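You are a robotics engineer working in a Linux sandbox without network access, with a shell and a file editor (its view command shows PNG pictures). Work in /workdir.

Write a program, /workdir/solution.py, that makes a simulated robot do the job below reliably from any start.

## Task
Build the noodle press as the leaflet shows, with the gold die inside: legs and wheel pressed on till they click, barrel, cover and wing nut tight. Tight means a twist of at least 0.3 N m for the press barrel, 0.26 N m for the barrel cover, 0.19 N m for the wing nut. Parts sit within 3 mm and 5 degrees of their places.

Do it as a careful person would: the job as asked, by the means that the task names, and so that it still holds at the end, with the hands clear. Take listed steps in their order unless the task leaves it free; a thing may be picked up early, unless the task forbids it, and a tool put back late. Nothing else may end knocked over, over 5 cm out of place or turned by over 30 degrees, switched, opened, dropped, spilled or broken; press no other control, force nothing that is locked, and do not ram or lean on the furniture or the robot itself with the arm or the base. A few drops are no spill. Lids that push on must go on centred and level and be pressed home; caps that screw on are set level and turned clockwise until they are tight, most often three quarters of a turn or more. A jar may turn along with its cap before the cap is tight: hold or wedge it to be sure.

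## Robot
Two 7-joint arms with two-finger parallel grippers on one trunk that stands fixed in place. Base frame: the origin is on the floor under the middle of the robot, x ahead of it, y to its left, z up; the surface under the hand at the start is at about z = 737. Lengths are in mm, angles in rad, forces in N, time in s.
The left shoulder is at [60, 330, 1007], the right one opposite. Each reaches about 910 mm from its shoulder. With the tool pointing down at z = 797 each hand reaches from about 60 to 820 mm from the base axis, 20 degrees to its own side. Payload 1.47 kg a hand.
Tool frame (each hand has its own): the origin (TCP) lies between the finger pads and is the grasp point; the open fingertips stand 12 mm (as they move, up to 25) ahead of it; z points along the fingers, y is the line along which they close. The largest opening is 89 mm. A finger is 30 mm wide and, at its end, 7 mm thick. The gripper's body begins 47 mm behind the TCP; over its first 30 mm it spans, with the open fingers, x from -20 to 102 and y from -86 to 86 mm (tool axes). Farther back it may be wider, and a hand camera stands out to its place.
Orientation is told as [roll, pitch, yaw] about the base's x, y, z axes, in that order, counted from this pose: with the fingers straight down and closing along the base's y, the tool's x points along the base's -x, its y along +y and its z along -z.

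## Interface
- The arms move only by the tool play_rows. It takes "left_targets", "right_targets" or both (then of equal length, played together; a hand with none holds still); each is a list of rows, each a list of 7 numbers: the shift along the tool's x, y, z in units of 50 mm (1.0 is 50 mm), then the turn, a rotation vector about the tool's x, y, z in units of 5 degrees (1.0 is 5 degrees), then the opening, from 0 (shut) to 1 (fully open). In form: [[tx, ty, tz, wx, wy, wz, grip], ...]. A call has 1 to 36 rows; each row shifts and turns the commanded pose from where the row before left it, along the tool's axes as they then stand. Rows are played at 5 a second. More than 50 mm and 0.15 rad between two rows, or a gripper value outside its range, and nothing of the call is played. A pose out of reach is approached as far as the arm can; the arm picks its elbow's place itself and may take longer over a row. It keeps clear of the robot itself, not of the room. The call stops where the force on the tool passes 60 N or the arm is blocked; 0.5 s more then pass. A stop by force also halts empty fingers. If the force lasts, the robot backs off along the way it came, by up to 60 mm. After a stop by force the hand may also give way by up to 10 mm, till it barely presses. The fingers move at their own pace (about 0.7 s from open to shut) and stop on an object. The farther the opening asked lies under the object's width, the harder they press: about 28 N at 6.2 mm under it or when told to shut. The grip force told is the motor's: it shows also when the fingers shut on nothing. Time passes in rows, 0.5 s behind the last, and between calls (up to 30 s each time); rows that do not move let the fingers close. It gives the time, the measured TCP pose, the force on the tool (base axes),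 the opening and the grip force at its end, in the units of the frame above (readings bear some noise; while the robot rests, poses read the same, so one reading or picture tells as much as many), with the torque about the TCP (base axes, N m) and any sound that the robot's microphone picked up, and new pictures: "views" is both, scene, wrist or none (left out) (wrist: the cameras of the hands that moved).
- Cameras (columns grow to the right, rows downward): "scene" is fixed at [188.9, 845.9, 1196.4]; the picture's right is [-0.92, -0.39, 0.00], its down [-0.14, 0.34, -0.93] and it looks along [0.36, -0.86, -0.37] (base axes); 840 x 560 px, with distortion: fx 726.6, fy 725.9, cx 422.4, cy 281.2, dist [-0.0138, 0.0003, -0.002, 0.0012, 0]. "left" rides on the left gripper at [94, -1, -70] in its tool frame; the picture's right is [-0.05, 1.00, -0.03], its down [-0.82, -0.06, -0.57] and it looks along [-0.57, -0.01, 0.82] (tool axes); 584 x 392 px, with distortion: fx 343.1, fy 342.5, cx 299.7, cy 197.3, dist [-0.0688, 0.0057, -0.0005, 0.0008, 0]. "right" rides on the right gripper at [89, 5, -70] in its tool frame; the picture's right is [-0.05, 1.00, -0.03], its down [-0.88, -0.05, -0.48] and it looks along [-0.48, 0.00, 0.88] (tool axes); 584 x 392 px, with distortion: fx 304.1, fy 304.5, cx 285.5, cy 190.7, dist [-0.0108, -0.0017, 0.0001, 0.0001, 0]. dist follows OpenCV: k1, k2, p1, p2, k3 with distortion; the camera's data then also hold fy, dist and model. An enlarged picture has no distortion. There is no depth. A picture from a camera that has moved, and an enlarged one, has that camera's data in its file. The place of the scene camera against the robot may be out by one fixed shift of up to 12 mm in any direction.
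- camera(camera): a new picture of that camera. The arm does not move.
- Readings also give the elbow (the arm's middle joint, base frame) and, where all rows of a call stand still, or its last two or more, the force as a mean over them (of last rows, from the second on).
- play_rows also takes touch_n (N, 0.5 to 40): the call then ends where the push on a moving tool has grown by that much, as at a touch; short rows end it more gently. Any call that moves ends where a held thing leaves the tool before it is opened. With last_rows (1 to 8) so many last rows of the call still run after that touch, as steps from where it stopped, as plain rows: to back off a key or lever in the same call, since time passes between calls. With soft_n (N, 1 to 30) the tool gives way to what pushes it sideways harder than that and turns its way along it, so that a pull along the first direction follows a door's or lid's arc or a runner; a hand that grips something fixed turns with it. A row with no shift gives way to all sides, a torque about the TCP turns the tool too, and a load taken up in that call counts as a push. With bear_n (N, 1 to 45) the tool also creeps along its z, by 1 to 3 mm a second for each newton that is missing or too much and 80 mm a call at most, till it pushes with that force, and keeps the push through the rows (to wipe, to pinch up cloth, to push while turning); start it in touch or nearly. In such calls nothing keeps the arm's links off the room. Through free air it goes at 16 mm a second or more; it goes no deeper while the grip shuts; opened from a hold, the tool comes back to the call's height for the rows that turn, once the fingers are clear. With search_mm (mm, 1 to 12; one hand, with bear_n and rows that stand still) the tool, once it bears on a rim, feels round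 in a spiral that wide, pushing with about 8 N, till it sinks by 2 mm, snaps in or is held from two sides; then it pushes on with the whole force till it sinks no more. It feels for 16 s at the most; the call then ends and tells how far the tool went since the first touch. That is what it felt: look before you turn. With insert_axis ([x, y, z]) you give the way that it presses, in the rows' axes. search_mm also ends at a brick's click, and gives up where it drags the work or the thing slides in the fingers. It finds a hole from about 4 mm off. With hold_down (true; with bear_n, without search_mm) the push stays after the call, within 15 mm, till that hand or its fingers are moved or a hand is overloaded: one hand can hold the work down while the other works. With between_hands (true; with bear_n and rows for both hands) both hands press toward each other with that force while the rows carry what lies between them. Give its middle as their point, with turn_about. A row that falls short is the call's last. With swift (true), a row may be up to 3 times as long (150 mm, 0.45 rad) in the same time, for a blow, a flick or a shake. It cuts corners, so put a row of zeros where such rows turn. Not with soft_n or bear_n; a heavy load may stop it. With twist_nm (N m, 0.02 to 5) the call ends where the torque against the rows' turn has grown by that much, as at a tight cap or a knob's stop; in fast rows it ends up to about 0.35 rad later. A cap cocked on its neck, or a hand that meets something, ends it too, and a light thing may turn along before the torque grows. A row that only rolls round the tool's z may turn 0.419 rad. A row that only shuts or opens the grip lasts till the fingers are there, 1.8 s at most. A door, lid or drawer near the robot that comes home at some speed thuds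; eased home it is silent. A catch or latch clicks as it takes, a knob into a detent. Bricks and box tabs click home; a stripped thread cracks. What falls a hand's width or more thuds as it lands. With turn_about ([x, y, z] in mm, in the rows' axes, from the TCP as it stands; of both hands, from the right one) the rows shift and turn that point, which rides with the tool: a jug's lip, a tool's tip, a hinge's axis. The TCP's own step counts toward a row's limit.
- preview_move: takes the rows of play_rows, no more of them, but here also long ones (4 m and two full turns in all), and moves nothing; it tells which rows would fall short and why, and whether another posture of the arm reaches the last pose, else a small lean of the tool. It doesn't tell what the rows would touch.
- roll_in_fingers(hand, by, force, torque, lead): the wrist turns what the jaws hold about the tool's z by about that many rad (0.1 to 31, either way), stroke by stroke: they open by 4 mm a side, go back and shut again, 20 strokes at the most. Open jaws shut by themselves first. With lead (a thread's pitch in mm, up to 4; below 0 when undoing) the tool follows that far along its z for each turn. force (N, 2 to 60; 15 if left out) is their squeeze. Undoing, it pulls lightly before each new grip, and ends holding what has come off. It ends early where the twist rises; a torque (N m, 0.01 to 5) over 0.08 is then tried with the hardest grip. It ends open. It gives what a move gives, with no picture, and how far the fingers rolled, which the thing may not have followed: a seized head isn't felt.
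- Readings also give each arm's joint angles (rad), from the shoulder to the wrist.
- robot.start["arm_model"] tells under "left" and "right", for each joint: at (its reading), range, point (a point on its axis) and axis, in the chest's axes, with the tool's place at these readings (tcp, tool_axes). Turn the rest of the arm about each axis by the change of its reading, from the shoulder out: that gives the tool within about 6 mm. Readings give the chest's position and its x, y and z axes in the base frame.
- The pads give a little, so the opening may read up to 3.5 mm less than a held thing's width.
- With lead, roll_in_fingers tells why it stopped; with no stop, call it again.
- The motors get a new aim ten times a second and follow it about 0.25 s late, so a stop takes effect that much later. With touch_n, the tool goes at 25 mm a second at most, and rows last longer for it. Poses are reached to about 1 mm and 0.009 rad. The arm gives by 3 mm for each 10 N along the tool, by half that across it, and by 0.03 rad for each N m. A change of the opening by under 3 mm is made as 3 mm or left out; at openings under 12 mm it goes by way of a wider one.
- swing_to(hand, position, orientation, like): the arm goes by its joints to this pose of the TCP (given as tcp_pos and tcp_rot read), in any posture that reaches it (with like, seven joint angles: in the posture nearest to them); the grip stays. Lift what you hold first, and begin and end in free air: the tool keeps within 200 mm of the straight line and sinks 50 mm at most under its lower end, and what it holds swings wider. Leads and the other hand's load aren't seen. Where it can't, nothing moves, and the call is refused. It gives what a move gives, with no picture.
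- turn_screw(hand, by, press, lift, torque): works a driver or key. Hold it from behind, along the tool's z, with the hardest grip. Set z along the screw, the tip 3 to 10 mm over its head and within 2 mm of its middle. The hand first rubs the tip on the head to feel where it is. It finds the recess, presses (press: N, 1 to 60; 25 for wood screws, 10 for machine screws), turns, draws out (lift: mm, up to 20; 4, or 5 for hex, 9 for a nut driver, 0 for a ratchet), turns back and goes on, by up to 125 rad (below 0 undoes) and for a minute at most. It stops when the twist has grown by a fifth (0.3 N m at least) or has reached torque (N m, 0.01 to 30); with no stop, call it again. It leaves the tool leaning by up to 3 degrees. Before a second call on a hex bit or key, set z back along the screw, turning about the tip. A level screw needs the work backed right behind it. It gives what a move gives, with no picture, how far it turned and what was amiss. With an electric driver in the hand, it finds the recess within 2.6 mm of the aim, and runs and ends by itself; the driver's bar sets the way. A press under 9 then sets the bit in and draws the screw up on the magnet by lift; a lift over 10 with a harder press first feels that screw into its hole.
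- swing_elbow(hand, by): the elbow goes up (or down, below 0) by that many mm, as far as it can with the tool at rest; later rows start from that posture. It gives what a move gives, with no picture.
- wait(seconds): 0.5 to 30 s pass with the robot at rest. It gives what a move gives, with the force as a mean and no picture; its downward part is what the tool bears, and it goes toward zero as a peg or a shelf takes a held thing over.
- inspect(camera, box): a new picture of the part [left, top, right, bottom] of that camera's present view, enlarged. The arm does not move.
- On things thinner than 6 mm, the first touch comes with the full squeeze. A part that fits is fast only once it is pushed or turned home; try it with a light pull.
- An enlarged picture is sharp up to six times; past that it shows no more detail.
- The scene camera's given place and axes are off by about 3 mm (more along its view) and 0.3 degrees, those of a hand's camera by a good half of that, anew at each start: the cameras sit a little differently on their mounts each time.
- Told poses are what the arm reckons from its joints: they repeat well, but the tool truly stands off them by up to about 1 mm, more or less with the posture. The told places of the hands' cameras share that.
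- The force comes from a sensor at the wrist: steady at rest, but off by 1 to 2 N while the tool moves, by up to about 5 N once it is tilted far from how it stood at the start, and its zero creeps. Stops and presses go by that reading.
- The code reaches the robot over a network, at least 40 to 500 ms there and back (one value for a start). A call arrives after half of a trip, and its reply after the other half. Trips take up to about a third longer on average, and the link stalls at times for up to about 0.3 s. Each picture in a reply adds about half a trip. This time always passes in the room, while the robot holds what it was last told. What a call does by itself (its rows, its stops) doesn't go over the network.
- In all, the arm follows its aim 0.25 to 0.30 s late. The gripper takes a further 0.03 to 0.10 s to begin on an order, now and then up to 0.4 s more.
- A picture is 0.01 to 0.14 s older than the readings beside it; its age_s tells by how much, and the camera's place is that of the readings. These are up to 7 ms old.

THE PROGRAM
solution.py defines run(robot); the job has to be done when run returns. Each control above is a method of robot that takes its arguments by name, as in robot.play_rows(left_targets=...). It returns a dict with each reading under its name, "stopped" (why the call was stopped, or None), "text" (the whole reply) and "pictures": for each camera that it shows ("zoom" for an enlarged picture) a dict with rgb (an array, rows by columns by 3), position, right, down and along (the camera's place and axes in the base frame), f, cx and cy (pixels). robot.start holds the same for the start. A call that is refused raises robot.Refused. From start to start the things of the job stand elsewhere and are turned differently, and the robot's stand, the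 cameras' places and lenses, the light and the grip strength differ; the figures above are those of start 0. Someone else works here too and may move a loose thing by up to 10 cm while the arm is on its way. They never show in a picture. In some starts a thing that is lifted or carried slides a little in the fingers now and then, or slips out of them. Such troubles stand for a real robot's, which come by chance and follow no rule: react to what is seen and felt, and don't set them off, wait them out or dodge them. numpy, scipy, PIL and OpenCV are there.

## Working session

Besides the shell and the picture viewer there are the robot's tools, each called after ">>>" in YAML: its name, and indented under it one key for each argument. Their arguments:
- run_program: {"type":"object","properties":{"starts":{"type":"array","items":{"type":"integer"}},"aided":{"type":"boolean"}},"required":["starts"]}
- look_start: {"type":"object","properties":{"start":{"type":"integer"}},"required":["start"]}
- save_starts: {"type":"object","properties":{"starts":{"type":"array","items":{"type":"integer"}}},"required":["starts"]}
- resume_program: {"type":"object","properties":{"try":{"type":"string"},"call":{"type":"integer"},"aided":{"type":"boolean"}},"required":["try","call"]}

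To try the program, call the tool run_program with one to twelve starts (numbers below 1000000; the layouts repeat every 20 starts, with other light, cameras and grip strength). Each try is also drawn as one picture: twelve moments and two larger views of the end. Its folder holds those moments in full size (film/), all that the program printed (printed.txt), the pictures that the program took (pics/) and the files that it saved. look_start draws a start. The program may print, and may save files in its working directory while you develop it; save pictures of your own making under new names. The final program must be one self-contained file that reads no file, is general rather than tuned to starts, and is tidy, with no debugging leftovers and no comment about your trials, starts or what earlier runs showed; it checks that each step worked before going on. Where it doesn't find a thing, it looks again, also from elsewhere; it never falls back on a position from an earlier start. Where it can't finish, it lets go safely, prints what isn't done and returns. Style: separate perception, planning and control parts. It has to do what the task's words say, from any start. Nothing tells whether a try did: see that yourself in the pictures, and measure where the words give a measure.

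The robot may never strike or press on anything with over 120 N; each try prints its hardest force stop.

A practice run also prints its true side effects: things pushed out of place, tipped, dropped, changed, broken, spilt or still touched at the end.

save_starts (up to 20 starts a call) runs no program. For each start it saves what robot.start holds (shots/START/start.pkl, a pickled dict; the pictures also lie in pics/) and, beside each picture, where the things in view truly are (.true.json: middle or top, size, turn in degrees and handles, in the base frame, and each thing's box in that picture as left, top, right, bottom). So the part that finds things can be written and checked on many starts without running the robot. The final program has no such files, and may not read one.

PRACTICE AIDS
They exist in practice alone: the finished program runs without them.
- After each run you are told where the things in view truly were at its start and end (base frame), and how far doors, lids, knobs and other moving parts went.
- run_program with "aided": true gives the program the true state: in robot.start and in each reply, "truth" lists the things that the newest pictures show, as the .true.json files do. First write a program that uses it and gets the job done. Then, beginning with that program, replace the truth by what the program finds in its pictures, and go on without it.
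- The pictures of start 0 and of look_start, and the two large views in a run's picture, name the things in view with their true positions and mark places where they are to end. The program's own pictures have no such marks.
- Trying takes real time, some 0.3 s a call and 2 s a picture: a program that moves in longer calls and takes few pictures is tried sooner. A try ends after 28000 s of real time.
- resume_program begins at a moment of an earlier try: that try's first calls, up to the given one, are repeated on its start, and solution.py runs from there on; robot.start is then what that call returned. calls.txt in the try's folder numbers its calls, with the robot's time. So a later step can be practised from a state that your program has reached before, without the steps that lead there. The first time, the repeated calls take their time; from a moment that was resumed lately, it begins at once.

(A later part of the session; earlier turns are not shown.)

```bash
cd /workdir && cat src/40*.py
```

```text
# ======================================================================================
# Control
# ======================================================================================


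class Setback(Exception):
    """Something didn't go as planned; the step may be tried again."""


class Link:
    """The robot, with its newest readings and a count of the clicks that it has heard."""

    def __init__(self, robot):
        self.robot, self.readings, self.clicks = robot, dict(robot.start), 0

    def call(self, control, **arguments):
        try:
            reply = getattr(self.robot, control)(**arguments)
        except self.robot.Refused as refusal:
            raise Setback(f"the robot refused: {refusal}") from refusal
        self.readings.update(reply)
        self.clicks += any(sound in str(reply.get("heard")) for sound in ("snap", "click"))
        return reply


class Arm:
    """One arm with its gripper and camera. Its load is the thing that it carries, in the tool's frame."""
    MOST_ROWS = 36
    GIVE = np.array([0.2, 0.2, 0.45])
    FREE_TWIST = 0.11

    def __init__(self, link, hand):
        self.link, self.hand = link, hand
        self.asked, self.gripping, self.load = FULL_OPENING, False, None
        self.zero_force, self.zero_torque = np.zeros((2, 3))
        self.camera = HandCamera(link.robot.start["pictures"][hand], self.tool)

    def read(self, name):
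        return np.array(self.link.readings[f"{self.hand}_{name}"], float)

    @property
    def tool(self):
        return Pose(self.read("tcp_pos"), Rotation.from_euler("xyz", self.read("tcp_rot")).as_matrix() @ DOWN)

    @property
    def joints(self):
        return self.read("joint angles")

    @property
    def opening(self):
        return float(self.read("grip_width"))

    @property
    def force(self):
        return self.read("contact_force") - self.zero_force

    @property
    def held(self):
        return self.load.at(self.tool @ self.load.pose)

    def hold(self, thing):
        self.load = thing.at(self.tool.inverse() @ thing.pose)

    def tare(self):
        self.zero_force, self.zero_torque = self.read("contact_force"), self.read("wrist_torque")

    def twist(self, centre):
        """The torque on the tool, in N m, anticlockwise round the upright through centre."""
        return (self.read("wrist_torque") - self.zero_torque + np.cross(self.tool.p - centre, self.force) / 1000)[2]

    def picture(self, box):
        picture = self.link.call("inspect", camera=self.hand, box=box)["pictures"]["zoom"]
        return self.camera.view(picture, self.tool, self.opening)

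    def look(self, points, margin):
        """An enlarged view of the points."""
        around = np.vstack([points + margin * way for way in (X, -X, Y, -Y, Z, -Z)])
        return self.picture(self.camera.box(self.tool, around))

    def scan(self, count):
        return [self.picture(box) for box in self.camera.tiles(count)]

    def rows(self, poses, stride, roll):
        """Rows that lead through the poses, by stride mm and roll rad at most."""
        rows = []
        for here, there in zip([self.tool, *poses], poses):
            shift, twist = here.local(there.p), turn_vector(here.R.T @ there.R)
            count = int(np.ceil(max(norm(shift) / stride, norm(twist) / roll) - 1e-4))
            rows += [[*(shift @ turn(twist * k / count) / (50 * count)), *(twist / (5 * DEG * count))]
                     for k in range(count)]
        return rows

    def play(self, poses, stride=45.0, roll=0.145, rest=0, **guards):
        """Goes through the poses and stands still for some rows; tells why it was stopped, if it was."""
        rows = self.rows(poses, stride, roll) + [[0] * 6] * rest
        rows = [[*map(float, row), self.asked / FULL_OPENING] for row in rows]
        for first in range(0, len(rows), self.MOST_ROWS):
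            targets = {f"{self.hand}_targets": rows[first:first + self.MOST_ROWS]}
            stopped = self.link.call("play_rows", **targets, **guards)["stopped"]
            if self.load and (self.opening < 2.5 or not guards and "left the tool" in str(stopped)):
                raise Setback("it slipped out of the fingers")
            if stopped:
                return stopped
        return None

    def move(self, poses, **manner):
        stopped = self.play(poses, **manner)
        if stopped:
            raise Setback(f"the {self.hand} arm was stopped: {stopped}")

    def swing(self, pose, joints):
        orientation = Rotation.from_matrix(pose.R @ DOWN).as_euler("xyz")
        self.link.call("swing_to", hand=self.hand, position=pose.p.tolist(), orientation=orientation.tolist(),
                       like=np.clip(joints, -3, 3).tolist())

    def push(self, way, force, stride=1.5):
        """Goes along the way until it meets that force; tells whether it did."""
        return bool(self.play([self.tool.shifted(way)], stride, touch_n=force))

    def feel_for_hole(self, reach):
        self.play([], rest=8, bear_n=6, search_mm=reach, insert_axis=(-Z @ self.tool.R).tolist())

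    def lean_toward(self, force):
        """One step that brings the force on the tool near to this one."""
        self.play([self.tool @ Pose(self.GIVE * ((self.force - force) @ self.tool.R))], stride=3)

    def relax(self):
        """Gives way to what pushes on the tool."""
        for _ in range(5):
            if norm(self.force) > 4:
                self.lean_toward(0)

    def press(self, force, depth):
        """Pushes straight down ever harder, until there is a click, that force is met or the tool is that deep."""
        clicks, top = self.link.clicks, self.tool.p[2]
        for _ in range(12):
            if self.link.clicks == clicks and self.force[2] < force and top - self.tool.p[2] < depth:
                self.lean_toward(min(self.force[2] + 9, force + 4) * Z)
        self.relax()

    def set_opening(self, opening):
        self.asked = float(np.clip(opening, 0, FULL_OPENING))
        self.play([], rest=1)

    def grip(self, width, squeeze):
        self.tare()
        self.gripping = True
        self.set_opening(width - squeeze)
        if not -4.5 < self.opening - width < 2.5:
            self.set_opening(max(width, self.opening) + ROOM)
            self.gripping = False
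            self.withdraw()
            raise Setback("the fingers missed it")

    def release(self, span=0.0):
        """Opens the fingers clear of what they hold, and of that span."""
        self.relax()
        self.gripping, self.load = False, None
        self.set_opening(max(self.opening, span) + ROOM + 1)

    def withdraw(self):
        """Draws the open fingers back, but never downward."""
        back = np.maximum(-self.tool.axis, (-1, -1, 0.1))
        self.move([self.tool.shifted((STANDOFF + 10) * back)], stride=5, rest=2, touch_n=8)

    def circling(self, centre, arc):
        return [self.tool.turned(turn(-a * Z), centre) for a in np.linspace(0, arc, int(abs(arc) / 0.11) + 2)[1:]]

    def screw(self, centre, arc, torque):
        """Turns what the fingers hold clockwise round the upright through centre; tells whether it came tight.

        Once the thread no longer runs freely, it goes in small steps. It is tight at its hard stop, where the twist
        rises well over the torque that is asked for or, having passed that, falls again as the pads slip.
        """
        start, peak = self.joints[6], 0.0
        for _ in range(100):
            left = arc - abs(self.joints[6] - start)
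            if left < 0.15:
                break
            if self.twist(centre) < self.FREE_TWIST:
                if not self.play(self.circling(centre, left), bear_n=4, twist_nm=self.FREE_TWIST):
                    break
            self.move(self.circling(centre, 0.12 * torque), rest=1)
            peak = max(peak, self.twist(centre))
            if peak > 1.9 * torque or peak > max(1.15 * torque, 2 * self.twist(centre)):
                return True
        return False


class Hands:
    """Both arms, led along the planner's ways. While one works, the other waits at its side or holds on."""

    def __init__(self, link, planner):
        self.planner = planner
        self.arms = {hand: Arm(link, hand) for hand in HANDS}

    def follow(self, arm, pose, rest=0):
        """Leads the arm along a route to the pose; gives by how many mm the gripper falls short of it."""
        opening = arm.opening if arm.load else max(arm.opening, arm.asked)
        way = self.planner.route(arm.hand, arm.tool, arm.joints, pose, Hull(opening, arm.opening, arm.load))
        arm.move(way, stride=30 if arm.load else 48, rest=rest)
        return norm(arm.tool.p - pose.p) + 100 * norm(turn_vector(arm.tool.R.T @ pose.R))

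    def raise_to(self, arm, pose):
        """Brings the arm to a pose high over the work. Near the shoulder it swings, which keeps its elbow in."""
        kinematics = self.planner.arms[arm.hand]
        ahead = pose.shifted(X * max(0.0, kinematics.shoulder[0] + 400 - pose.p[0]))
        is_low = self.planner.scene and arm.tool.p[2] < self.planner.scene.base.pose.p[2] + 260
        if is_low and self.follow(arm, ahead) > 40:
            self.follow(arm, Pose(ahead.p, arm.tool.R))
        joints = kinematics.solve([pose])[0][0]
        if norm(arm.tool.p - pose.p) > 10 or np.abs(joints - arm.joints).max() > 0.35:
            arm.swing(pose, joints)

    def park(self, hand):
        self.raise_to(self.arms[hand], self.planner.parking(hand))

    def use(self, hand):
        if not self.arms[OTHER[hand]].gripping:
            self.park(OTHER[hand])
        return self.arms[hand]

    def travel(self, hand, pose):
        """Brings a hand to the pose and to rest. If its posture stops it on the way, it starts anew from its side."""
        arm = self.use(hand)
        if self.follow(arm, pose, rest=2) > 20:
            self.park(hand)
            if self.follow(arm, pose, rest=2) > 40:
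                raise Setback(f"the {hand} arm can't get there")
        return arm
```

```bash
cd /workdir && head -c 29000 src/50*.py
```

```text
# ======================================================================================
# The job
# ======================================================================================

TOLD_SURFACE = 737.0
ATTEMPTS = 8
MOST_STROKES = 24


class Lookout:
    """Moves the cameras about to find the parts, and keeps the scene up to date."""

    def __init__(self, hands, planner):
        self.hands, self.planner = hands, planner
        self.uncalibrated = set(HANDS)

    @property
    def scene(self):
        return self.planner.scene

    def calibrate(self, arm):
        if arm.hand in self.uncalibrated:
            views = [arm.look(arm.tool([(3, 47 * side, 0)]), 30) for side in (1, -1)]
            if arm.camera.calibrate(views, arm.tool, arm.opening):
                self.uncalibrated.remove(arm.hand)

    def overview(self, centre, tiles):
        """Views of the whole board, from its front and from behind."""
        views = []
        for hand, from_behind in itertools.product(HANDS, (False, True)):
            arm = self.hands.use(hand)
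            self.hands.raise_to(arm, self.planner.station(hand, arm.camera.mount, centre, from_behind))
            arm.set_opening(FULL_OPENING)
            self.calibrate(arm)
            views += arm.scan(tiles)
        return views

    def survey(self):
        """Finds the base and the parts."""
        base = find_base([view for arm in self.hands.arms.values() for view in arm.scan(1)], TOLD_SURFACE)
        ahead = np.mean([arm.tool.p for arm in self.hands.arms.values()], 0) * (1, 1, 0) + (150, 0, TOLD_SURFACE)
        base = base or find_base(self.overview(Pose(ahead, turn(-np.pi / 2 * Z)), 1), TOLD_SURFACE)
        if base is None:
            raise Setback("the press's base is nowhere to be seen")
        views = self.overview(base.pose, 3)
        self.planner.scene = Scene(fit_base(fit_base(base, views, 3), views, 1))
        self.seek(list(STEPS), views, Scene.CLEAR)
        self.gauge()

    def gauge(self):
        """Touches the base: its height then tells the size of the kit."""
        grasp = self.planner.over(self.scene.base.pose.p, 0)
        arm = self.hands.travel(grasp.hand, grasp.pick.backed(100))
        view = arm.look(self.scene.base.corners, 8)
        base = track([self.scene.base], view, freedom(3, 0, 0.02), self.scene.others("base"))
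        arm.asked = 0
        arm.move([grasp.pick.shifted(base.pose.p - self.scene.base.pose.p).backed(9)], stride=18, rest=1)
        if arm.push(-18 * Z, 3, stride=1):
            sight = base.middle - view.camera.p
            growth = (arm.tool(Z * fingertip(0)) - base.pose.p)[2] / (base.pose.p - view.camera.p)[2]
            base = moved(base, np.r_[growth * sight, 0, 0, 0, growth])
        arm.move([arm.tool.backed(40)])
        self.planner.scene = self.scene.regauged(base)

    def circle(self, name, thing, distance):
        """Brings the nearer hand to two places from which it sees the thing, and yields its arm at each."""
        arm, eyes = self.hands.use(self.planner.nearest_hand(thing.middle)), []
        arm.asked = FULL_OPENING
        for _ in range(2):
            pose = self.planner.viewpoint(arm.hand, arm.camera.mount, arm.joints, name, thing, distance, eyes)
            self.hands.travel(arm.hand, pose)
            eyes.append(pose(arm.camera.mount.p))
            yield arm

    def examine(self, name, guess):
        """Looks closely at a guessed part; enters it into the scene if it is there, and else strikes it out."""
        for _ in range(2):
            self.scene.things[name] = guess
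            views = [arm.look(guess.corners, 25) for arm in self.circle(name, guess, 175 + 1.2 * guess.extent)]
            aim, guess = guess.middle, self.scene.recognise(name, guess, views)
            if guess is None:
                del self.scene.things[name]
                return False
            if norm(guess.middle - aim) < 25:
                break
        self.scene.things[name] = self.scene.above_ground(guess)
        return True

    def seek(self, names, views, enough=Scene.CERTAIN):
        """Searches the views for these parts, and has a closer look at what is doubtful."""
        examined = []
        for name, thing in self.scene.identify(names, views, enough):
            alike = [other for other in examined if other.shape is thing.shape]
            if name not in self.scene.things and len(alike) < 4 and all(apart(thing, other) for other in alike):
                examined.append(thing)
                self.examine(name, thing)

    def locate(self, name):
        """Finds a part as it lies now: at or near its last place, at or near its seat, or anywhere."""
        def found(views):
            self.seek([name], views)
            return name in self.scene.things and self.examine(name, self.scene.things[name])

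        for guess in filter(None, (self.scene.things.get(name), self.scene.seat(STEPS[name]))):
            if self.examine(name, guess) or found([v for arm in self.circle(name, guess, 330) for v in arm.scan(3)]):
                return
        if not found(self.overview(self.scene.board.pose, 3)):
            raise Setback("it is nowhere to be seen")

    def locate_press(self):
        base = self.scene.base
        self.scene.follow_press([arm.look(base.corners, 70) for arm in self.circle("base", base, 380)])

    def recheck(self, arm, name):
        """Has a last look at a part from where the arm is; gives how far it is from where it was thought to be."""
        known = self.scene.things[name]
        seen = track([known], arm.look(known.corners, 10), loose(known, 2, 0.01), self.scene.others(name))
        if seen.score < 0.4 or norm(seen.middle - known.middle) > 8:
            raise Setback("it is no longer where it was")
        self.scene.things[name] = seen
        return seen.middle - known.middle

    def seat(self, arm, step, cover):
        """A part's seat as the arm's camera sees it past the cover or, if it is hidden, as it was last seen."""
        things, shift = self.scene.things, np.zeros(3)
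        centre = self.scene.seat(step).pose.p
        for name, spread, reach in zip(step.on, (1.5, (0.7, 0.7, 0.3)), (5, 2)):
            known = things[name].shifted(shift)
            view = arm.look(known.corners[norm((known.corners - centre)[:, :2], axis=1) < 85], 6)
            others = [cover, *(things[key] for key in things if key not in (name, step.name))]
            seen = track([known], view, freedom(spread, 0, 0.01 * bool(known.shape.period)), others, reach)
            if seen.score < 0.35 and exposure(known, view, others) < 0.15:
                continue
            if seen.score < 0.35:
                raise Setback(f"the {name} is not where it was")
            shift, things[name] = seen.middle - things[name].middle, seen
        return self.scene.seat(step)

    def load(self, arm):
        """The thing that the arm holds, as its camera sees it."""
        held = arm.held
        seen = track_held(held, arm.look(np.vstack([held.corners, held.corners - 15 * Z]), 6), arm.tool, arm.opening)
        if seen.score < 0.4:
            raise Setback("it isn't in the fingers as it should be")
        arm.hold(seen)
        return seen


class Assembly:
    """Takes the leaflet's steps one after the other."""
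    AWKWARD = 20.0

    def __init__(self, robot):
        self.link, self.planner = Link(robot), Planner(robot.start)
        self.hands = Hands(self.link, self.planner)
        self.lookout = Lookout(self.hands, self.planner)
        self.taken_at, self.failed, self.clicks_before = None, [], 0

    @property
    def scene(self):
        return self.planner.scene

    @property
    def clicked(self):
        return self.link.clicks > self.clicks_before

    def build(self):
        left = list(STEPS)
        try:
            self.lookout.survey()
            while left:
                self.persist(STEPS[left[0]])
                self.scene.mounted.append(left.pop(0))
        except Setback as setback:
            print(f"Stopped at the {left[0]}: {setback}. Not done: {', '.join(left)}.")
        for hand in HANDS:
            with contextlib.suppress(Setback):
                self.hands.park(hand)

    def persist(self, step):
        """Tries a step a few times. After a setback the hands are emptied, and the press is looked at anew."""
        self.failed, self.clicks_before = [], self.link.clicks
        for attempt in range(1, ATTEMPTS + 1):
            try:
                if attempt > 1:
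                    self.lookout.locate_press()
                return self.mount(step)
            except Setback:
                for arm in self.hands.arms.values():
                    self.empty(arm, step.name)
                if attempt == ATTEMPTS:
                    raise

    def empty(self, arm, name):
        """Puts back what a hand may still carry and lets go; what it has lost is taken to lie under it."""
        for _ in range(3):
            if arm.load and arm.opening > 2.5:
                with contextlib.suppress(Setback):
                    self.lay_down(arm, name, self.taken_at)
        if arm.load:
            self.scene.things[name] = self.scene.fallen(arm.held)
            arm.load = None
        if arm.gripping:
            with contextlib.suppress(Setback):
                arm.release()
                arm.withdraw()

    def mount(self, step):
        """Brings a part to its seat unless it is there, and makes it fast."""
        self.lookout.locate(step.name)
        if not self.scene.is_seated(step):
            grasp = self.choose_grasp(step)
            arm = self.take(step.name, grasp)
            self.place(arm, step, grasp)
            self.check(arm, step)
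        if step.clicks and not self.clicked:
            self.tamp(step)
        if step.clicks and not self.clicked:
            self.tug(step)
        if step.twist:
            self.tighten(step)

    def choose_grasp(self, step):
        """The grasp for a part; one that lies awkwardly is first laid somewhere better."""
        grasp = self.planner.transfer(step, self.failed)
        if grasp.cost < self.AWKWARD:
            return grasp
        relay = self.planner.relay(step.name, self.failed)
        if relay.cost < grasp.cost:
            self.lay_down(self.take(step.name, relay), step.name, relay.place)
            self.lookout.locate(step.name)
        if needs_tipping(self.scene.things[step.name]):
            self.tip(step.name)
        return self.planner.transfer(step, self.failed)

    def poke(self, name, grasp, way=-Z):
        """Brings the fingertips down along the way until they bear on a part."""
        arm = self.hands.travel(grasp.hand, grasp.pick.backed(STANDOFF))
        top = grasp.pick.shifted(self.lookout.recheck(arm, name))
        arm.set_opening(grasp.width)
        arm.move([top.shifted(-10 * way)], stride=8, rest=1)
        arm.tare()
        arm.push(18 * way, 2, stride=1)
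        return arm

    def tip(self, name):
        """Rolls the lying nut over onto both wings, and lets go gently so that it doesn't rock back."""
        nut = self.scene.things[name]
        arm = self.poke(name, *self.planner.tipping(nut))
        arm.move([arm.tool.shifted(4 * Z)], stride=0.6)
        arm.withdraw()
        self.scene.things[name] = tipped(nut)
        self.lookout.locate(name)

    def reach_for(self, name, grasp):
        """Brings the open fingers round a part; where they have to graze the ground, they feel for it."""
        if grasp.hand is None:
            raise Setback("no hand can get at it")
        arm = self.hands.use(grasp.hand)
        arm.asked = grasp.opening
        self.hands.travel(arm.hand, grasp.pick.backed(STANDOFF))
        pick = grasp.pick.shifted(self.lookout.recheck(arm, name))
        tips = grasp.pick(Hull(grasp.opening, grasp.width).points[0])
        grazing = (tips[:, 2] - self.scene.ground(tips)).min() < GRIPS[STEPS[name].shape].graze
        pick = pick.shifted(3 * grazing * Z)
        arm.move([pick.backed(STANDOFF - 10)], stride=8)
        if arm.play([pick], stride=5, touch_n=6) and pick.local(arm.tool.p)[2] < -2.5:
            arm.move([pick.backed(STANDOFF)], stride=12)
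            raise Setback("something is in the fingers' way")
        if grazing:
            arm.push(-8 * Z, 2, stride=1)
        return arm

    def take(self, name, grasp):
        self.failed += [grasp.pick] if grasp.hand else []
        arm = self.reach_for(name, grasp)
        arm.grip(grasp.width, GRIPS[STEPS[name].shape].squeeze)
        self.taken_at, thing = arm.tool, self.scene.things.pop(name)
        arm.hold(thing.shifted(-arm.tool.local(thing.middle)[1] * arm.tool.R[:, 1]))
        arm.move([arm.tool.shifted(22 * Z)], stride=6)
        self.failed.pop()
        self.clicks_before = self.link.clicks
        return arm

    def let_go(self, arm, name):
        self.scene.things[name] = arm.held
        arm.release()
        arm.withdraw()

    def lay_down(self, arm, name, pose):
        self.hands.travel(arm.hand, pose.shifted(HOVER * Z))
        arm.tare()
        arm.push(-(HOVER + 2) * Z, 3, stride=2.5)
        self.let_go(arm, name)

    def place(self, arm, step, grasp):
        """Carries the load to its seat, lines it up by sight, sets it in and lets go."""
        hover = (step.entry * self.scene.base.scale + HOVER) * Z
        self.hands.travel(arm.hand, grasp.place.shifted(hover))
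        for reach in (2.5, 2.5, 4):
            held = self.lookout.load(arm)
            pose = lined_up(arm.tool, held, self.lookout.seat(arm, step, held))
            if self.insert(arm, step, pose, reach):
                return self.let_go(arm, step.name)
            arm.relax()
            arm.move([arm.tool.shifted((pose.p + hover - arm.tool.p) * Z)], stride=8, rest=2)
        self.failed.append(grasp.pick)
        raise Setback("it doesn't go into its seat")

    def insert(self, arm, step, pose, reach):
        """Lowers the load until the tool is at the pose, feeling for the way in; tells whether it got there."""
        def gap():
            return arm.tool(arm.load.pose.p)[2] - pose(arm.load.pose.p)[2]

        entry = step.entry * arm.load.scale + 3
        arm.move([pose.shifted(min(entry + 15, gap()) * Z)], stride=10)
        arm.move([pose.shifted(entry * Z)], stride=8, rest=1)
        arm.tare()
        arm.push(-(gap() + 10) * Z, 3)
        if gap() > step.slack:
            arm.push(-(gap() + 10) * Z, 4)
        if gap() > step.slack:
            arm.feel_for_hole(reach)
        if gap() > step.slack:
            arm.push(-(gap() + 10) * Z, 4)
        if gap() > step.slack and not self.clicked:
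            return False
        if step.clicks and not self.clicked:
            arm.press(28, 5)
        return True

    def check(self, arm, step):
        """Makes sure by sight that a part sits in its seat; in doubt, it looks again from two sides."""
        placed = self.scene.things[step.name]
        seat, upright = self.lookout.seat(arm, step, placed), placed.upright()
        sunk = np.clip(seat.pose.p[2] - upright.pose.p[2], 0, step.travel * placed.scale)
        guesses = [upright.shifted(seat.pose.p - upright.pose.p - sunk * Z), placed]
        seen = track(guesses, arm.look(placed.corners, 10), loose(placed, 1.5, 0.03), self.scene.others(step.name))
        self.scene.things[step.name] = seen
        if seen.score < 0.4 or not self.scene.is_seated(step):
            self.lookout.locate(step.name)
        if not self.scene.is_seated(step):
            raise Setback("it doesn't sit as it should")
        self.scene.things[step.name] = self.scene.things[step.name].upright()

    def tamp(self, step):
        """Presses a part home from above with the fingertips."""
        thing = self.scene.things[step.name]
        grasp = self.planner.over(thing.point(thing.shape.height * Z), 13 if thing.shape is WHEEL else 0)
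        arm = self.poke(step.name, grasp)
        arm.press(49, 6)
        arm.withdraw()

    def tug(self, step):
        """Tries with a light pull whether a part is fast."""
        grasp = self.planner.stroke(step.name, HANDS)
        arm = self.reach_for(step.name, grasp)
        arm.grip(grasp.width, FULL_OPENING)
        fast = arm.push(12 * Z, 3, stride=1)
        arm.push(-20 * Z, 4)
        arm.press(28, 5)
        arm.release()
        arm.withdraw()
        if not (fast or self.clicked):
            raise Setback("it doesn't click home")

    def tighten(self, step):
        """Screws a part down, while the other hand holds what would turn along, and checks that it has gone down."""
        turning, bracing = self.planner.team(step)
        if bracing:
            helper = self.reach_for(step.brace, bracing)
            helper.grip(bracing.width, FULL_OPENING)
            helper.relax()
        arm = self.reach_for(step.name, turning)
        tight = self.wind(arm, step, turning)
        arm.withdraw()
        if bracing:
            helper.release()
            helper.withdraw()
        self.check(arm, step)
        if not (tight and self.scene.is_screwed_down(step)):
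            raise Setback("it doesn't screw down tight")

    def wind(self, arm, step, grasp):
        """Turns a part stroke by stroke; tells whether it came tight."""
        for _ in range(MOST_STROKES):
            arm.grip(grasp.width, FULL_OPENING)
            thing, start = self.scene.things[step.name], arm.tool
            tight = arm.screw(thing.middle, grasp.arc, step.twist)
            spin = turn(Z * heading((arm.tool.R @ start.R.T)[:, 0]))
            pose = thing.pose.turned(spin, thing.middle).shifted((arm.tool.p - start.p) * Z)
            self.scene.things[step.name] = thing.at(pose)
            arm.release(grip_width(thing))
            if tight:
                return True
            grasp = self.planner.stroke(step.name, [arm.hand])
            if grasp.hand is None:
                break
            way_back = self.planner.arms[arm.hand].sweep(arm.tool, arm.joints, grasp.pick)
            arm.move(way_back[::-2][::-1], roll=0.3, swift=True)
            arm.move([grasp.pick], rest=1)
        return False


def run(robot):
    Assembly(robot).build()
```

```bash
cd /workdir && tail -c +29001 src/50*.py
```

```text
(no output)
```

>>> run_program:
  starts: [200,201,202,203,204,206,207,209,210,214,217,219]
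  aided: false

```text
start 200: the program ran to its end; ended at 1307 s after 680 calls; force stops 0; side effects: none; picture: runs/026_start200/film.png
truly, at the start (base frame, mm): catch bowl middle [678.0, 380.0, 764.0], turned 148.0 degrees; collar plate middle [603.0, 194.0, 768.0], turned 96.0 degrees; gold noodle die middle [485.0, -203.0, 760.0], turned -86.0 degrees; sealing ring middle [533.0, 336.0, 758.0], turned -86.0 degrees; press piston middle [679.0, -228.0, 809.0], turned 114.0 degrees; washer middle [572.0, -220.0, 756.0], turned -105.0 degrees; white noodle die middle [480.0, -131.0, 760.0], turned -86.0 degrees; black noodle die middle [496.0, -266.0, 760.0], turned 10.0 degrees; press leg middle [452.0, 264.0, 788.0], turned 88.0 degrees; press leg middle [455.0, 216.0, 788.0], turned 6.0 degrees; press leg middle [436.0, 184.0, 785.0], turned -170.0 degrees; press leg middle [440.0, 113.0, 785.0], turned -177.0 degrees; press barrel middle [422.0, -23.0, 772.0], turned 151.0 degrees; barrel cover middle [666.0, -298.0, 759.0], turned -122.0 degrees; hand wheel middle [584.0, -289.0, 757.0], turned 132.0 degrees; wing nut middle [547.0, -168.0, 754.0], turned -171.0 degrees
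truly, at the end (base frame, mm): catch bowl middle [603.0, 20.0, 777.0], turned 121.0 degrees; collar plate middle [603.0, 20.0, 827.0], turned 94.0 degrees; sealing ring middle [603.0, 20.0, 841.0], turned -153.0 degrees; press piston middle [603.0, 20.0, 906.0], turned 136.0 degrees; washer middle [602.0, 21.0, 953.0], turned -83.0 degrees; white noodle die middle [575.0, -73.0, 766.0], turned -64.0 degrees; black noodle die middle [645.0, -68.0, 766.0], turned -17.0 degrees; press leg middle [555.0, 63.0, 788.0], turned 50.0 degrees; press leg middle [561.0, -28.0, 788.0], turned -25.0 degrees; press leg middle [646.0, 69.0, 788.0], turned 172.0 degrees; press leg middle [653.0, -22.0, 788.0], turned 96.0 degrees; press barrel middle [603.0, 20.0, 867.0], turned -64.0 degrees; barrel cover middle [603.0, 20.0, 910.0], turned 87.0 degrees; hand wheel middle [603.0, 20.0, 941.0], turned 160.0 degrees; wing nut middle [603.0, 20.0, 964.0], turned 30.0 degrees

start 201: the program ran to its end; ended at 1263 s after 709 calls; force stops 0; side effects: none; picture: runs/026_start201/film.png
truly, at the start (base frame, mm): catch bowl middle [744.0, 137.0, 752.0], turned 135.0 degrees; collar plate middle [607.0, -33.0, 761.0], turned -131.0 degrees; gold noodle die middle [445.0, -400.0, 753.0], turned -94.0 degrees; sealing ring middle [561.0, 115.0, 751.0], turned -94.0 degrees; press piston middle [621.0, -480.0, 801.0], turned -97.0 degrees; washer middle [527.0, -428.0, 749.0], turned 77.0 degrees; white noodle die middle [459.0, -323.0, 753.0], turned -158.0 degrees; black noodle die middle [441.0, -469.0, 753.0], turned -94.0 degrees; press leg middle [453.0, 52.0, 778.0], turned -96.0 degrees; press leg middle [471.0, 9.0, 781.0], turned 113.0 degrees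; press leg middle [448.0, -26.0, 778.0], turned 115.0 degrees; press leg middle [465.0, -84.0, 781.0], turned 130.0 degrees; press barrel middle [626.0, -400.0, 781.0], turned -124.0 degrees; barrel cover middle [682.0, -582.0, 748.0], turned 95.0 degrees; hand wheel middle [514.0, -557.0, 751.0], turned -36.0 degrees; wing nut middle [557.0, -365.0, 748.0], turned 14.0 degrees
truly, at the end (base frame, mm): catch bowl middle [590.0, -199.0, 770.0], turned 76.0 degrees; collar plate middle [589.0, -198.0, 819.0], turned 176.0 degrees; gold noodle die middle [589.0, -199.0, 830.0], turned -80.0 degrees; sealing ring middle [589.0, -199.0, 832.0], turned -161.0 degrees; press piston middle [590.0, -198.0, 896.0], turned -78.0 degrees; washer middle [590.0, -199.0, 941.0], turned 89.0 degrees; white noodle die middle [551.0, -284.0, 759.0], turned 177.0 degrees; black noodle die middle [617.0, -290.0, 759.0], turned -23.0 degrees; press leg middle [548.0, -151.0, 781.0], turned -178.0 degrees; press leg middle [542.0, -240.0, 781.0], turned 41.0 degrees; press leg middle [637.0, -157.0, 781.0], turned 99.0 degrees; press leg middle [632.0, -246.0, 781.0], turned 31.0 degrees; press barrel middle [589.0, -198.0, 858.0], turned 40.0 degrees; barrel cover middle [589.0, -198.0, 900.0], turned 33.0 degrees; hand wheel middle [590.0, -198.0, 929.0], turned 3.0 degrees; wing nut middle [590.0, -198.0, 952.0], turned -147.0 degrees

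start 202: the program ran to its end; ended at 1418 s after 712 calls; force stops 0; side effects: none; picture: runs/026_start202/film.png
truly, at the start (base frame, mm): catch bowl middle [658.0, 296.0, 776.0], turned -119.0 degrees; collar plate middle [568.0, 144.0, 780.0], turned -3.0 degrees; gold noodle die middle [369.0, -250.0, 772.0], turned 169.0 degrees; sealing ring middle [495.0, 279.0, 770.0], turned -94.0 degrees; press piston middle [553.0, -317.0, 822.0], turned 71.0 degrees; washer middle [455.0, -292.0, 768.0], turned -82.0 degrees; white noodle die middle [374.0, -188.0, 772.0], turned -94.0 degrees; black noodle die middle [363.0, -335.0, 772.0], turned -94.0 degrees; press leg middle [376.0, 216.0, 798.0], turned -41.0 degrees; press leg middle [399.0, 168.0, 801.0], turned 93.0 degrees; press leg middle [395.0, 120.0, 801.0], turned -137.0 degrees; press leg middle [392.0, 71.0, 801.0], turned 74.0 degrees; press barrel middle [551.0, -252.0, 802.0], turned -10.0 degrees; barrel cover middle [562.0, -417.0, 771.0], turned -142.0 degrees; hand wheel middle [451.0, -370.0, 769.0], turned 94.0 degrees; wing nut middle [447.0, -245.0, 766.0], turned 15.0 degrees
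truly, at the end (base frame, mm): catch bowl middle [521.0, -52.0, 790.0], turned -152.0 degrees; collar plate middle [522.0, -51.0, 841.0], turned -4.0 degrees; sealing ring middle [522.0, -52.0, 855.0], turned -137.0 degrees; press piston middle [521.0, -51.0, 922.0], turned 110.0 degrees; washer middle [521.0, -51.0, 970.0], turned -1.0 degrees; white noodle die middle [479.0, -142.0, 778.0], turned -48.0 degrees; press leg middle [471.0, -95.0, 801.0], turned -88.0 degrees; press leg middle [478.0, -1.0, 801.0], turned 150.0 degrees; press leg middle [565.0, -102.0, 801.0], turned 117.0 degrees; press leg middle [572.0, -8.0, 801.0], turned 78.0 degrees; press barrel middle [522.0, -51.0, 882.0], turned -17.0 degrees; barrel cover middle [522.0, -51.0, 926.0], turned -61.0 degrees; hand wheel middle [521.0, -51.0, 958.0], turned 128.0 degrees; wing nut middle [521.0, -51.0, 982.0], turned -136.0 degrees

start 203: the program ran to its end; ended at 1406 s after 748 calls; force stops 0; side effects: none; picture: runs/026_start203/film.png
truly, at the start (base frame, mm): catch bowl middle [559.0, -432.0, 777.0], turned -101.0 degrees; collar plate middle [619.0, 58.0, 781.0], turned -125.0 degrees; gold noodle die middle [475.0, -342.0, 773.0], turned -86.0 degrees; sealing ring middle [527.0, 207.0, 771.0], turned -86.0 degrees; press piston middle [666.0, -391.0, 822.0], turned -111.0 degrees; washer middle [564.0, -360.0, 769.0], turned -72.0 degrees; white noodle die middle [471.0, -269.0, 773.0], turned -86.0 degrees; black noodle die middle [480.0, -414.0, 773.0], turned -86.0 degrees; press leg middle [444.0, 134.0, 802.0], turned -29.0 degrees; press leg middle [447.0, 85.0, 802.0], turned 115.0 degrees; press leg middle [450.0, 37.0, 802.0], turned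 64.0 degrees; press leg middle [431.0, -8.0, 799.0], turned -12.0 degrees; press barrel middle [638.0, -299.0, 802.0], turned 82.0 degrees; barrel cover middle [666.0, -463.0, 772.0], turned -171.0 degrees; hand wheel middle [628.0, 209.0, 770.0], turned -109.0 degrees; wing nut middle [417.0, -121.0, 767.0], turned 171.0 degrees
truly, at the end (base frame, mm): catch bowl middle [598.0, -115.0, 790.0], turned -26.0 degrees; collar plate middle [598.0, -115.0, 841.0], turned -177.0 degrees; gold noodle die middle [598.0, -115.0, 853.0], turned -83.0 degrees; sealing ring middle [599.0, -115.0, 855.0], turned -152.0 degrees; press piston middle [598.0, -115.0, 922.0], turned -90.0 degrees; washer middle [598.0, -115.0, 969.0], turned -66.0 degrees; white noodle die middle [569.0, -210.0, 779.0], turned -44.0 degrees; black noodle die middle [639.0, -206.0, 779.0], turned -41.0 degrees; press leg middle [641.0, -65.0, 802.0], turned -72.0 degrees; press leg middle [548.0, -71.0, 802.0], turned 42.0 degrees; press leg middle [554.0, -164.0, 802.0], turned 28.0 degrees; press leg middle [647.0, -158.0, 802.0], turned -96.0 degrees; press barrel middle [598.0, -115.0, 882.0], turned -105.0 degrees; barrel cover middle [598.0, -115.0, 926.0], turned 22.0 degrees; hand wheel middle [598.0, -115.0, 957.0], turned -43.0 degrees; wing nut middle [598.0, -115.0, 981.0], turned -155.0 degrees

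start 204: the program ran to its end; ended at 1277 s after 670 calls; force stops 0; side effects: none; picture: runs/026_start204/film.png
truly, at the start (base frame, mm): catch bowl middle [701.0, 236.0, 758.0], turned -118.0 degrees; collar plate middle [636.0, 101.0, 762.0], turned -155.0 degrees; gold noodle die middle [457.0, -301.0, 754.0], turned -95.0 degrees; sealing ring middle [593.0, 237.0, 752.0], turned -95.0 degrees; press piston middle [620.0, -355.0, 804.0], turned -2.0 degrees; washer middle [542.0, -333.0, 750.0], turned -75.0 degrees; white noodle die middle [463.0, -228.0, 754.0], turned -95.0 degrees; black noodle die middle [450.0, -374.0, 754.0], turned -95.0 degrees; press leg middle [473.0, 178.0, 780.0], turned 13.0 degrees; press leg middle [495.0, 128.0, 783.0], turned -103.0 degrees; press leg middle [490.0, 79.0, 783.0], turned -76.0 degrees; press leg middle [460.0, 24.0, 780.0], turned 167.0 degrees; press barrel middle [482.0, -53.0, 770.0], turned -1.0 degrees; barrel cover middle [646.0, -423.0, 753.0], turned 128.0 degrees; hand wheel middle [555.0, -417.0, 751.0], turned 93.0 degrees; wing nut middle [405.0, -165.0, 742.0], turned -7.0 degrees
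truly, at the end (base frame, mm): catch bowl middle [613.0, -94.0, 772.0], turned -156.0 degrees; collar plate middle [613.0, -94.0, 823.0], turned 174.0 degrees; sealing ring middle [613.0, -93.0, 837.0], turned -95.0 degrees; press piston middle [613.0, -93.0, 904.0], turned 27.0 degrees; washer middle [613.0, -93.0, 952.0], turned 4.0 degrees; white noodle die middle [569.0, -183.0, 760.0], turned -137.0 degrees; press leg middle [562.0, -136.0, 783.0], turned -37.0 degrees; press leg middle [571.0, -43.0, 783.0], turned 180.0 degrees; press leg middle [664.0, -51.0, 783.0], turned -99.0 degrees; press leg middle [656.0, -145.0, 783.0], turned 89.0 degrees; press barrel middle [613.0, -94.0, 864.0], turned 48.0 degrees; barrel cover middle [613.0, -94.0, 908.0], turned 44.0 degrees; hand wheel middle [613.0, -93.0, 939.0], turned 124.0 degrees; wing nut middle [613.0, -93.0, 964.0], turned -126.0 degrees

start 206: the program ran to its end; ended at 1262 s after 680 calls; force stops 0; side effects: none; picture: runs/026_start206/film.png
truly, at the start (base frame, mm): catch bowl middle [741.0, 218.0, 772.0], turned -80.0 degrees; collar plate middle [610.0, 21.0, 779.0], turned -70.0 degrees; gold noodle die middle [454.0, -345.0, 771.0], turned -94.0 degrees; sealing ring middle [573.0, 168.0, 769.0], turned -94.0 degrees; press piston middle [611.0, -400.0, 819.0], turned -18.0 degrees; washer middle [536.0, -374.0, 767.0], turned -93.0 degrees; white noodle die middle [459.0, -276.0, 771.0], turned -94.0 degrees; black noodle die middle [451.0, -426.0, 771.0], turned 8.0 degrees; press leg middle [485.0, 109.0, 799.0], turned -94.0 degrees; press leg middle [482.0, 63.0, 799.0], turned -171.0 degrees; press leg middle [479.0, 16.0, 799.0], turned -78.0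 degrees; press leg middle [476.0, -30.0, 799.0], turned -131.0 degrees; press barrel middle [631.0, -314.0, 799.0], turned -15.0 degrees; barrel cover middle [635.0, -508.0, 770.0], turned -39.0 degrees; hand wheel middle [522.0, -456.0, 768.0], turned -115.0 degrees; wing nut middle [576.0, -299.0, 766.0], turned -68.0 degrees
truly, at the end (base frame, mm): catch bowl middle [598.0, -145.0, 788.0], turned 131.0 degrees; collar plate middle [597.0, -145.0, 837.0], turned -109.0 degrees; sealing ring middle [597.0, -146.0, 850.0], turned 97.0 degrees; press piston middle [597.0, -146.0, 913.0], turned -21.0 degrees; washer middle [597.0, -146.0, 959.0], turned -4.0 degrees; white noodle die middle [538.0, -219.0, 777.0], turned -92.0 degrees; press leg middle [569.0, -89.0, 799.0], turned 165.0 degrees; press leg middle [541.0, -174.0, 799.0], turned 144.0 degrees; press leg middle [654.0, -117.0, 799.0], turned -133.0 degrees; press leg middle [626.0, -202.0, 799.0], turned 104.0 degrees; press barrel middle [597.0, -145.0, 876.0], turned 43.0 degrees; barrel cover middle [597.0, -145.0, 917.0], turned 88.0 degrees; hand wheel middle [597.0, -146.0, 947.0], turned -88.0 degrees; wing nut middle [597.0, -146.0, 970.0], turned 47.0 degrees

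start 207: the program ran to its end; ended at 1409 s after 719 calls; force stops 0; side effects: none; picture: runs/026_start207/film.png
truly, at the start (base frame, mm): catch bowl middle [572.0, 352.0, 767.0], turned 168.0 degrees; collar plate middle [526.0, 208.0, 771.0], turned 102.0 degrees; gold noodle die middle [427.0, -216.0, 763.0], turned -83.0 degrees; sealing ring middle [451.0, 339.0, 761.0], turned -83.0 degrees; press piston middle [647.0, -238.0, 813.0], turned -72.0 degrees; washer middle [518.0, -230.0, 758.0], turned 98.0 degrees; white noodle die middle [419.0, -143.0, 763.0], turned -83.0 degrees; black noodle die middle [436.0, -289.0, 763.0], turned -83.0 degrees; press leg middle [371.0, 260.0, 792.0], turned 52.0 degrees; press leg middle [377.0, 212.0, 792.0], turned -45.0 degrees; press leg middle [353.0, 164.0, 789.0], turned 115.0 degrees; press leg middle [364.0, 114.0, 789.0], turned -119.0 degrees; press barrel middle [624.0, -177.0, 792.0], turned -15.0 degrees; barrel cover middle [640.0, -345.0, 762.0], turned -114.0 degrees; hand wheel middle [511.0, -316.0, 760.0], turned -9.0 degrees; wing nut middle [391.0, 35.0, 757.0], turned -80.0 degrees
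truly, at the end (base frame, mm): catch bowl middle [539.0, 20.0, 780.0], turned 106.0 degrees; collar plate middle [539.0, 19.0, 832.0], turned 96.0 degrees; sealing ring middle [539.0, 19.0, 845.0], turned -163.0 degrees; press piston middle [539.0, 18.0, 913.0], turned -46.0 degrees; washer middle [539.0, 18.0, 960.0], turned 29.0 degrees; white noodle die middle [514.0, -78.0, 769.0], turned -38.0 degrees; black noodle die middle [585.0, -70.0, 769.0], turned -62.0 degrees; press leg middle [486.0, 60.0, 792.0], turned -35.0 degrees; press leg middle [497.0, -33.0, 792.0], turned -87.0 degrees; press leg middle [591.0, -22.0, 792.0], turned 5.0 degrees; press leg middle [580.0, 71.0, 792.0], turned -103.0 degrees; press barrel middle [539.0, 19.0, 873.0], turned 74.0 degrees; barrel cover middle [539.0, 19.0, 917.0], turned 95.0 degrees; hand wheel middle [539.0, 18.0, 948.0], turned 15.0 degrees; wing nut middle [539.0, 18.0, 972.0], turned 127.0 degrees

start 209: the program ran to its end; ended at 1239 s after 671 calls; force stops 0; side effects: none; picture: runs/026_start209/film.png
truly, at the start (base frame, mm): catch bowl middle [404.0, 149.0, 759.0], turned 139.0 degrees; collar plate middle [567.0, 13.0, 763.0], turned 179.0 degrees; gold noodle die middle [408.0, -401.0, 755.0], turned -12.0 degrees; sealing ring middle [518.0, 147.0, 753.0], turned -93.0 degrees; press piston middle [592.0, -478.0, 806.0], turned 6.0 degrees; washer middle [490.0, -436.0, 751.0], turned 106.0 degrees; white noodle die middle [405.0, -332.0, 755.0], turned -93.0 degrees; black noodle die middle [398.0, -481.0, 755.0], turned -93.0 degrees; press leg middle [425.0, 82.0, 785.0], turned 36.0 degrees; press leg middle [422.0, 32.0, 785.0], turned -93.0 degrees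; press leg middle [420.0, -18.0, 785.0], turned 118.0 degrees; press leg middle [418.0, -68.0, 785.0], turned 77.0 degrees; press barrel middle [573.0, -368.0, 785.0], turned 130.0 degrees; barrel cover middle [607.0, -540.0, 754.0], turned 90.0 degrees; hand wheel middle [502.0, -507.0, 752.0], turned 10.0 degrees; wing nut middle [393.0, -261.0, 749.0], turned 65.0 degrees
truly, at the end (base frame, mm): catch bowl middle [552.0, -189.0, 773.0], turned 87.0 degrees; collar plate middle [552.0, -189.0, 825.0], turned 177.0 degrees; gold noodle die middle [552.0, -190.0, 837.0], turned -6.0 degrees; sealing ring middle [552.0, -190.0, 839.0], turned -150.0 degrees; press piston middle [552.0, -189.0, 908.0], turned 37.0 degrees; washer middle [552.0, -189.0, 956.0], turned -155.0 degrees; white noodle die middle [511.0, -283.0, 761.0], turned -115.0 degrees; press leg middle [507.0, -139.0, 785.0], turned -43.0 degrees; press leg middle [502.0, -235.0, 785.0], turned -138.0 degrees; press leg middle [603.0, -144.0, 785.0], turned 84.0 degrees; press leg middle [598.0, -239.0, 785.0], turned -23.0 degrees; press barrel middle [552.0, -189.0, 867.0], turned 139.0 degrees; barrel cover middle [552.0, -189.0, 912.0], turned 144.0 degrees; hand wheel middle [552.0, -189.0, 944.0], turned 38.0 degrees; wing nut middle [552.0, -189.0, 969.0], turned -175.0 degrees

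start 210: the program ran to its end; ended at 1340 s after 760 calls; force stops 0; side effects: none; picture: runs/026_start210/film.png
truly, at the start (base frame, mm): catch bowl middle [751.0, 284.0, 763.0], turned -5.0 degrees; collar plate middle [717.0, 133.0, 767.0], turned -76.0 degrees; gold noodle die middle [562.0, -282.0, 759.0], turned -87.0 degrees; sealing ring middle [621.0, 273.0, 757.0], turned -87.0 degrees; press piston middle [720.0, -318.0, 809.0], turned -4.0 degrees; washer middle [651.0, -302.0, 754.0], turned 113.0 degrees; white noodle die middle [558.0, -208.0, 759.0], turned -87.0 degrees; black noodle die middle [566.0, -355.0, 759.0], turned -87.0 degrees; press leg middle [536.0, 200.0, 788.0], turned 41.0 degrees; press leg middle [539.0, 150.0, 788.0], turned -87.0 degrees; press leg middle [541.0, 101.0, 788.0], turned -16.0 degrees; press leg middle [544.0, 52.0, 788.0], turned -87.0 degrees; press barrel middle [726.0, -248.0, 788.0], turned 120.0 degrees; barrel cover middle [787.0, -397.0, 758.0], turned -115.0 degrees; hand wheel middle [634.0, -407.0, 756.0], turned 50.0 degrees; wing nut middle [517.0, -49.0, 753.0], turned 98.0 degrees
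truly, at the end (base frame, mm): catch bowl middle [688.0, -53.0, 777.0], turned 18.0 degrees; collar plate middle [688.0, -53.0, 828.0], turned -87.0 degrees; sealing ring middle [687.0, -52.0, 842.0], turned 128.0 degrees; press piston middle [688.0, -52.0, 909.0], turned 49.0 degrees; washer middle [688.0, -53.0, 957.0], turned -113.0 degrees; white noodle die middle [658.0, -149.0, 765.0], turned -104.0 degrees; black noodle die middle [728.0, -146.0, 765.0], turned -36.0 degrees; press leg middle [643.0, -103.0, 788.0], turned 33.0 degrees; press leg middle [638.0, -9.0, 788.0], turned -162.0 degrees; press leg middle [733.0, -4.0, 788.0], turned -90.0 degrees; press leg middle [738.0, -98.0, 788.0], turned -156.0 degrees; press barrel middle [688.0, -53.0, 869.0], turned 68.0 degrees; barrel cover middle [688.0, -53.0, 914.0], turned 164.0 degrees; hand wheel middle [688.0, -52.0, 945.0], turned 171.0 degrees; wing nut middle [688.0, -52.0, 969.0], turned 165.0 degrees

start 214: the program ran to its end; ended at 1579 s after 692 calls; force stops 0; side effects: none; picture: runs/026_start214/film.png
truly, at the start (base frame, mm): catch bowl middle [590.0, 365.0, 757.0], turned 53.0 degrees; collar plate middle [576.0, 238.0, 761.0], turned 26.0 degrees; gold noodle die middle [475.0, -163.0, 753.0], turned -84.0 degrees; sealing ring middle [507.0, 366.0, 751.0], turned -84.0 degrees; press piston middle [653.0, -224.0, 801.0], turned -98.0 degrees; washer middle [561.0, -178.0, 749.0], turned 96.0 degrees; white noodle die middle [468.0, -94.0, 753.0], turned -84.0 degrees; black noodle die middle [482.0, -233.0, 753.0], turned -84.0 degrees; press leg middle [430.0, 293.0, 781.0], turned 157.0 degrees; press leg middle [434.0, 246.0, 781.0],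 turned -84.0 degrees; press leg middle [439.0, 200.0, 781.0], turned 70.0 degrees; press leg middle [443.0, 153.0, 781.0], turned 28.0 degrees; press barrel middle [678.0, -119.0, 768.0], turned 166.0 degrees; barrel cover middle [739.0, -289.0, 749.0], turned 36.0 degrees; hand wheel middle [566.0, -248.0, 750.0], turned 73.0 degrees; wing nut middle [563.0, -149.0, 748.0], turned 27.0 degrees
truly, at the end (base frame, mm): catch bowl middle [585.0, 59.0, 770.0], turned 60.0 degrees; collar plate middle [587.0, 59.0, 819.0], turned 5.0 degrees; gold noodle die middle [587.0, 59.0, 830.0], turned -59.0 degrees; sealing ring middle [587.0, 59.0, 832.0], turned -151.0 degrees; press piston middle [587.0, 60.0, 896.0], turned -73.0 degrees; washer middle [587.0, 60.0, 942.0], turned -160.0 degrees; white noodle die middle [562.0, -33.0, 759.0], turned -60.0 degrees; black noodle die middle [627.0, -26.0, 759.0], turned -72.0 degrees; press leg middle [626.0, 108.0, 781.0], turned 141.0 degrees; press leg middle [537.0, 100.0, 781.0], turned -171.0 degrees; press leg middle [635.0, 19.0, 781.0], turned -42.0 degrees; press leg middle [545.0, 10.0, 781.0], turned 25.0 degrees; press barrel middle [587.0, 59.0, 858.0], turned -114.0 degrees; barrel cover middle [587.0, 59.0, 900.0], turned -112.0 degrees; hand wheel middle [587.0, 60.0, 930.0], turned 105.0 degrees; wing nut middle [587.0, 60.0, 953.0], turned 149.0 degrees

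start 217: the program ran to its end; ended at 1393 s after 674 calls; force stops 0; side effects: none; picture: runs/026_start217/film.png
truly, at the start (base frame, mm): catch bowl middle [622.0, 323.0, 759.0], turned 84.0 degrees; collar plate middle [554.0, 211.0, 763.0], turned -49.0 degrees; gold noodle die middle [404.0, -216.0, 755.0], turned -88.0 degrees; sealing ring middle [476.0, 332.0, 753.0], turned -88.0 degrees; press piston middle [634.0, -258.0, 804.0], turned 0.0 degrees; washer middle [493.0, -238.0, 750.0], turned 108.0 degrees; white noodle die middle [402.0, -143.0, 755.0], turned -88.0 degrees; black noodle die middle [399.0, -281.0, 755.0], turned 58.0 degrees; press leg middle [390.0, 261.0, 784.0], turned 125.0 degrees; press leg middle [392.0, 213.0, 784.0], turned 129.0 degrees; press leg middle [393.0, 164.0, 784.0], turned -138.0 degrees; press leg middle [370.0, 101.0, 781.0], turned -61.0 degrees; press barrel middle [359.0, -38.0, 766.0], turned 39.0 degrees; barrel cover middle [616.0, -318.0, 754.0], turned 90.0 degrees; hand wheel middle [485.0, -352.0, 752.0], turned -28.0 degrees; wing nut middle [633.0, -64.0, 749.0], turned -108.0 degrees
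truly, at the end (base frame, mm): catch bowl middle [535.0, 7.0, 772.0], turned 29.0 degrees; collar plate middle [535.0, 7.0, 823.0], turned -91.0 degrees; sealing ring middle [535.0, 7.0, 837.0], turned -154.0 degrees; press piston middle [535.0, 7.0, 904.0], turned -15.0 degrees; washer middle [534.0, 8.0, 951.0], turned 109.0 degrees; white noodle die middle [499.0, -85.0, 761.0], turned -55.0 degrees; black noodle die middle [569.0, -86.0, 761.0], turned 68.0 degrees; press leg middle [488.0, -38.0, 784.0], turned 99.0 degrees; press leg middle [490.0, 55.0, 784.0], turned -164.0 degrees; press leg middle [583.0, 54.0, 784.0], turned -164.0 degrees; press leg middle [582.0, -40.0, 784.0], turned -150.0 degrees; press barrel middle [535.0, 7.0, 864.0], turned -71.0 degrees; barrel cover middle [535.0, 7.0, 908.0], turned 174.0 degrees; hand wheel middle [535.0, 7.0, 939.0], turned 9.0 degrees; wing nut middle [535.0, 7.0, 963.0], turned -89.0 degrees

start 219: the program ran to its end; ended at 1400 s after 656 calls; force stops 0; side effects: none; picture: runs/026_start219/film.png
truly, at the start (base frame, mm): catch bowl middle [730.0, 255.0, 760.0], turned -75.0 degrees; collar plate middle [652.0, 96.0, 764.0], turned 73.0 degrees; gold noodle die middle [483.0, -303.0, 756.0], turned -76.0 degrees; sealing ring middle [597.0, 224.0, 754.0], turned -94.0 degrees; press piston middle [708.0, -342.0, 805.0], turned 123.0 degrees; washer middle [560.0, -340.0, 752.0], turned 82.0 degrees; white noodle die middle [479.0, -238.0, 756.0], turned -94.0 degrees; black noodle die middle [470.0, -382.0, 756.0], turned -94.0 degrees; press leg middle [505.0, 162.0, 784.0], turned 139.0 degrees; press leg middle [502.0, 114.0, 784.0], turned 114.0 degrees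; press leg middle [499.0, 66.0, 784.0], turned -6.0 degrees; press leg middle [475.0, 27.0, 782.0], turned -37.0 degrees; press barrel middle [687.0, -279.0, 772.0], turned -2.0 degrees; barrel cover middle [690.0, -481.0, 755.0], turned 34.0 degrees; hand wheel middle [573.0, -423.0, 753.0], turned 166.0 degrees; wing nut middle [444.0, -120.0, 750.0], turned 15.0 degrees
truly, at the end (base frame, mm): catch bowl middle [624.0, -102.0, 773.0], turned -162.0 degrees; collar plate middle [624.0, -102.0, 824.0], turned -5.0 degrees; sealing ring middle [624.0, -101.0, 837.0], turned -17.0 degrees; press piston middle [624.0, -101.0, 904.0], turned 96.0 degrees; washer middle [625.0, -101.0, 951.0], turned 149.0 degrees; white noodle die middle [583.0, -192.0, 762.0], turned -142.0 degrees; black noodle die middle [653.0, -197.0, 762.0], turned -14.0 degrees; press leg middle [581.0, -53.0, 785.0], turned 63.0 degrees; press leg middle [575.0, -145.0, 785.0], turned 75.0 degrees; press leg middle [668.0, -151.0, 785.0], turned -102.0 degrees; press leg middle [674.0, -59.0, 785.0], turned -16.0 degrees; press barrel middle [624.0, -102.0, 864.0], turned 87.0 degrees; barrel cover middle [624.0, -102.0, 908.0], turned 58.0 degrees; hand wheel middle [624.0, -101.0, 939.0], turned -159.0 degrees; wing nut middle [624.0, -101.0, 963.0], turned 146.0 degrees
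```

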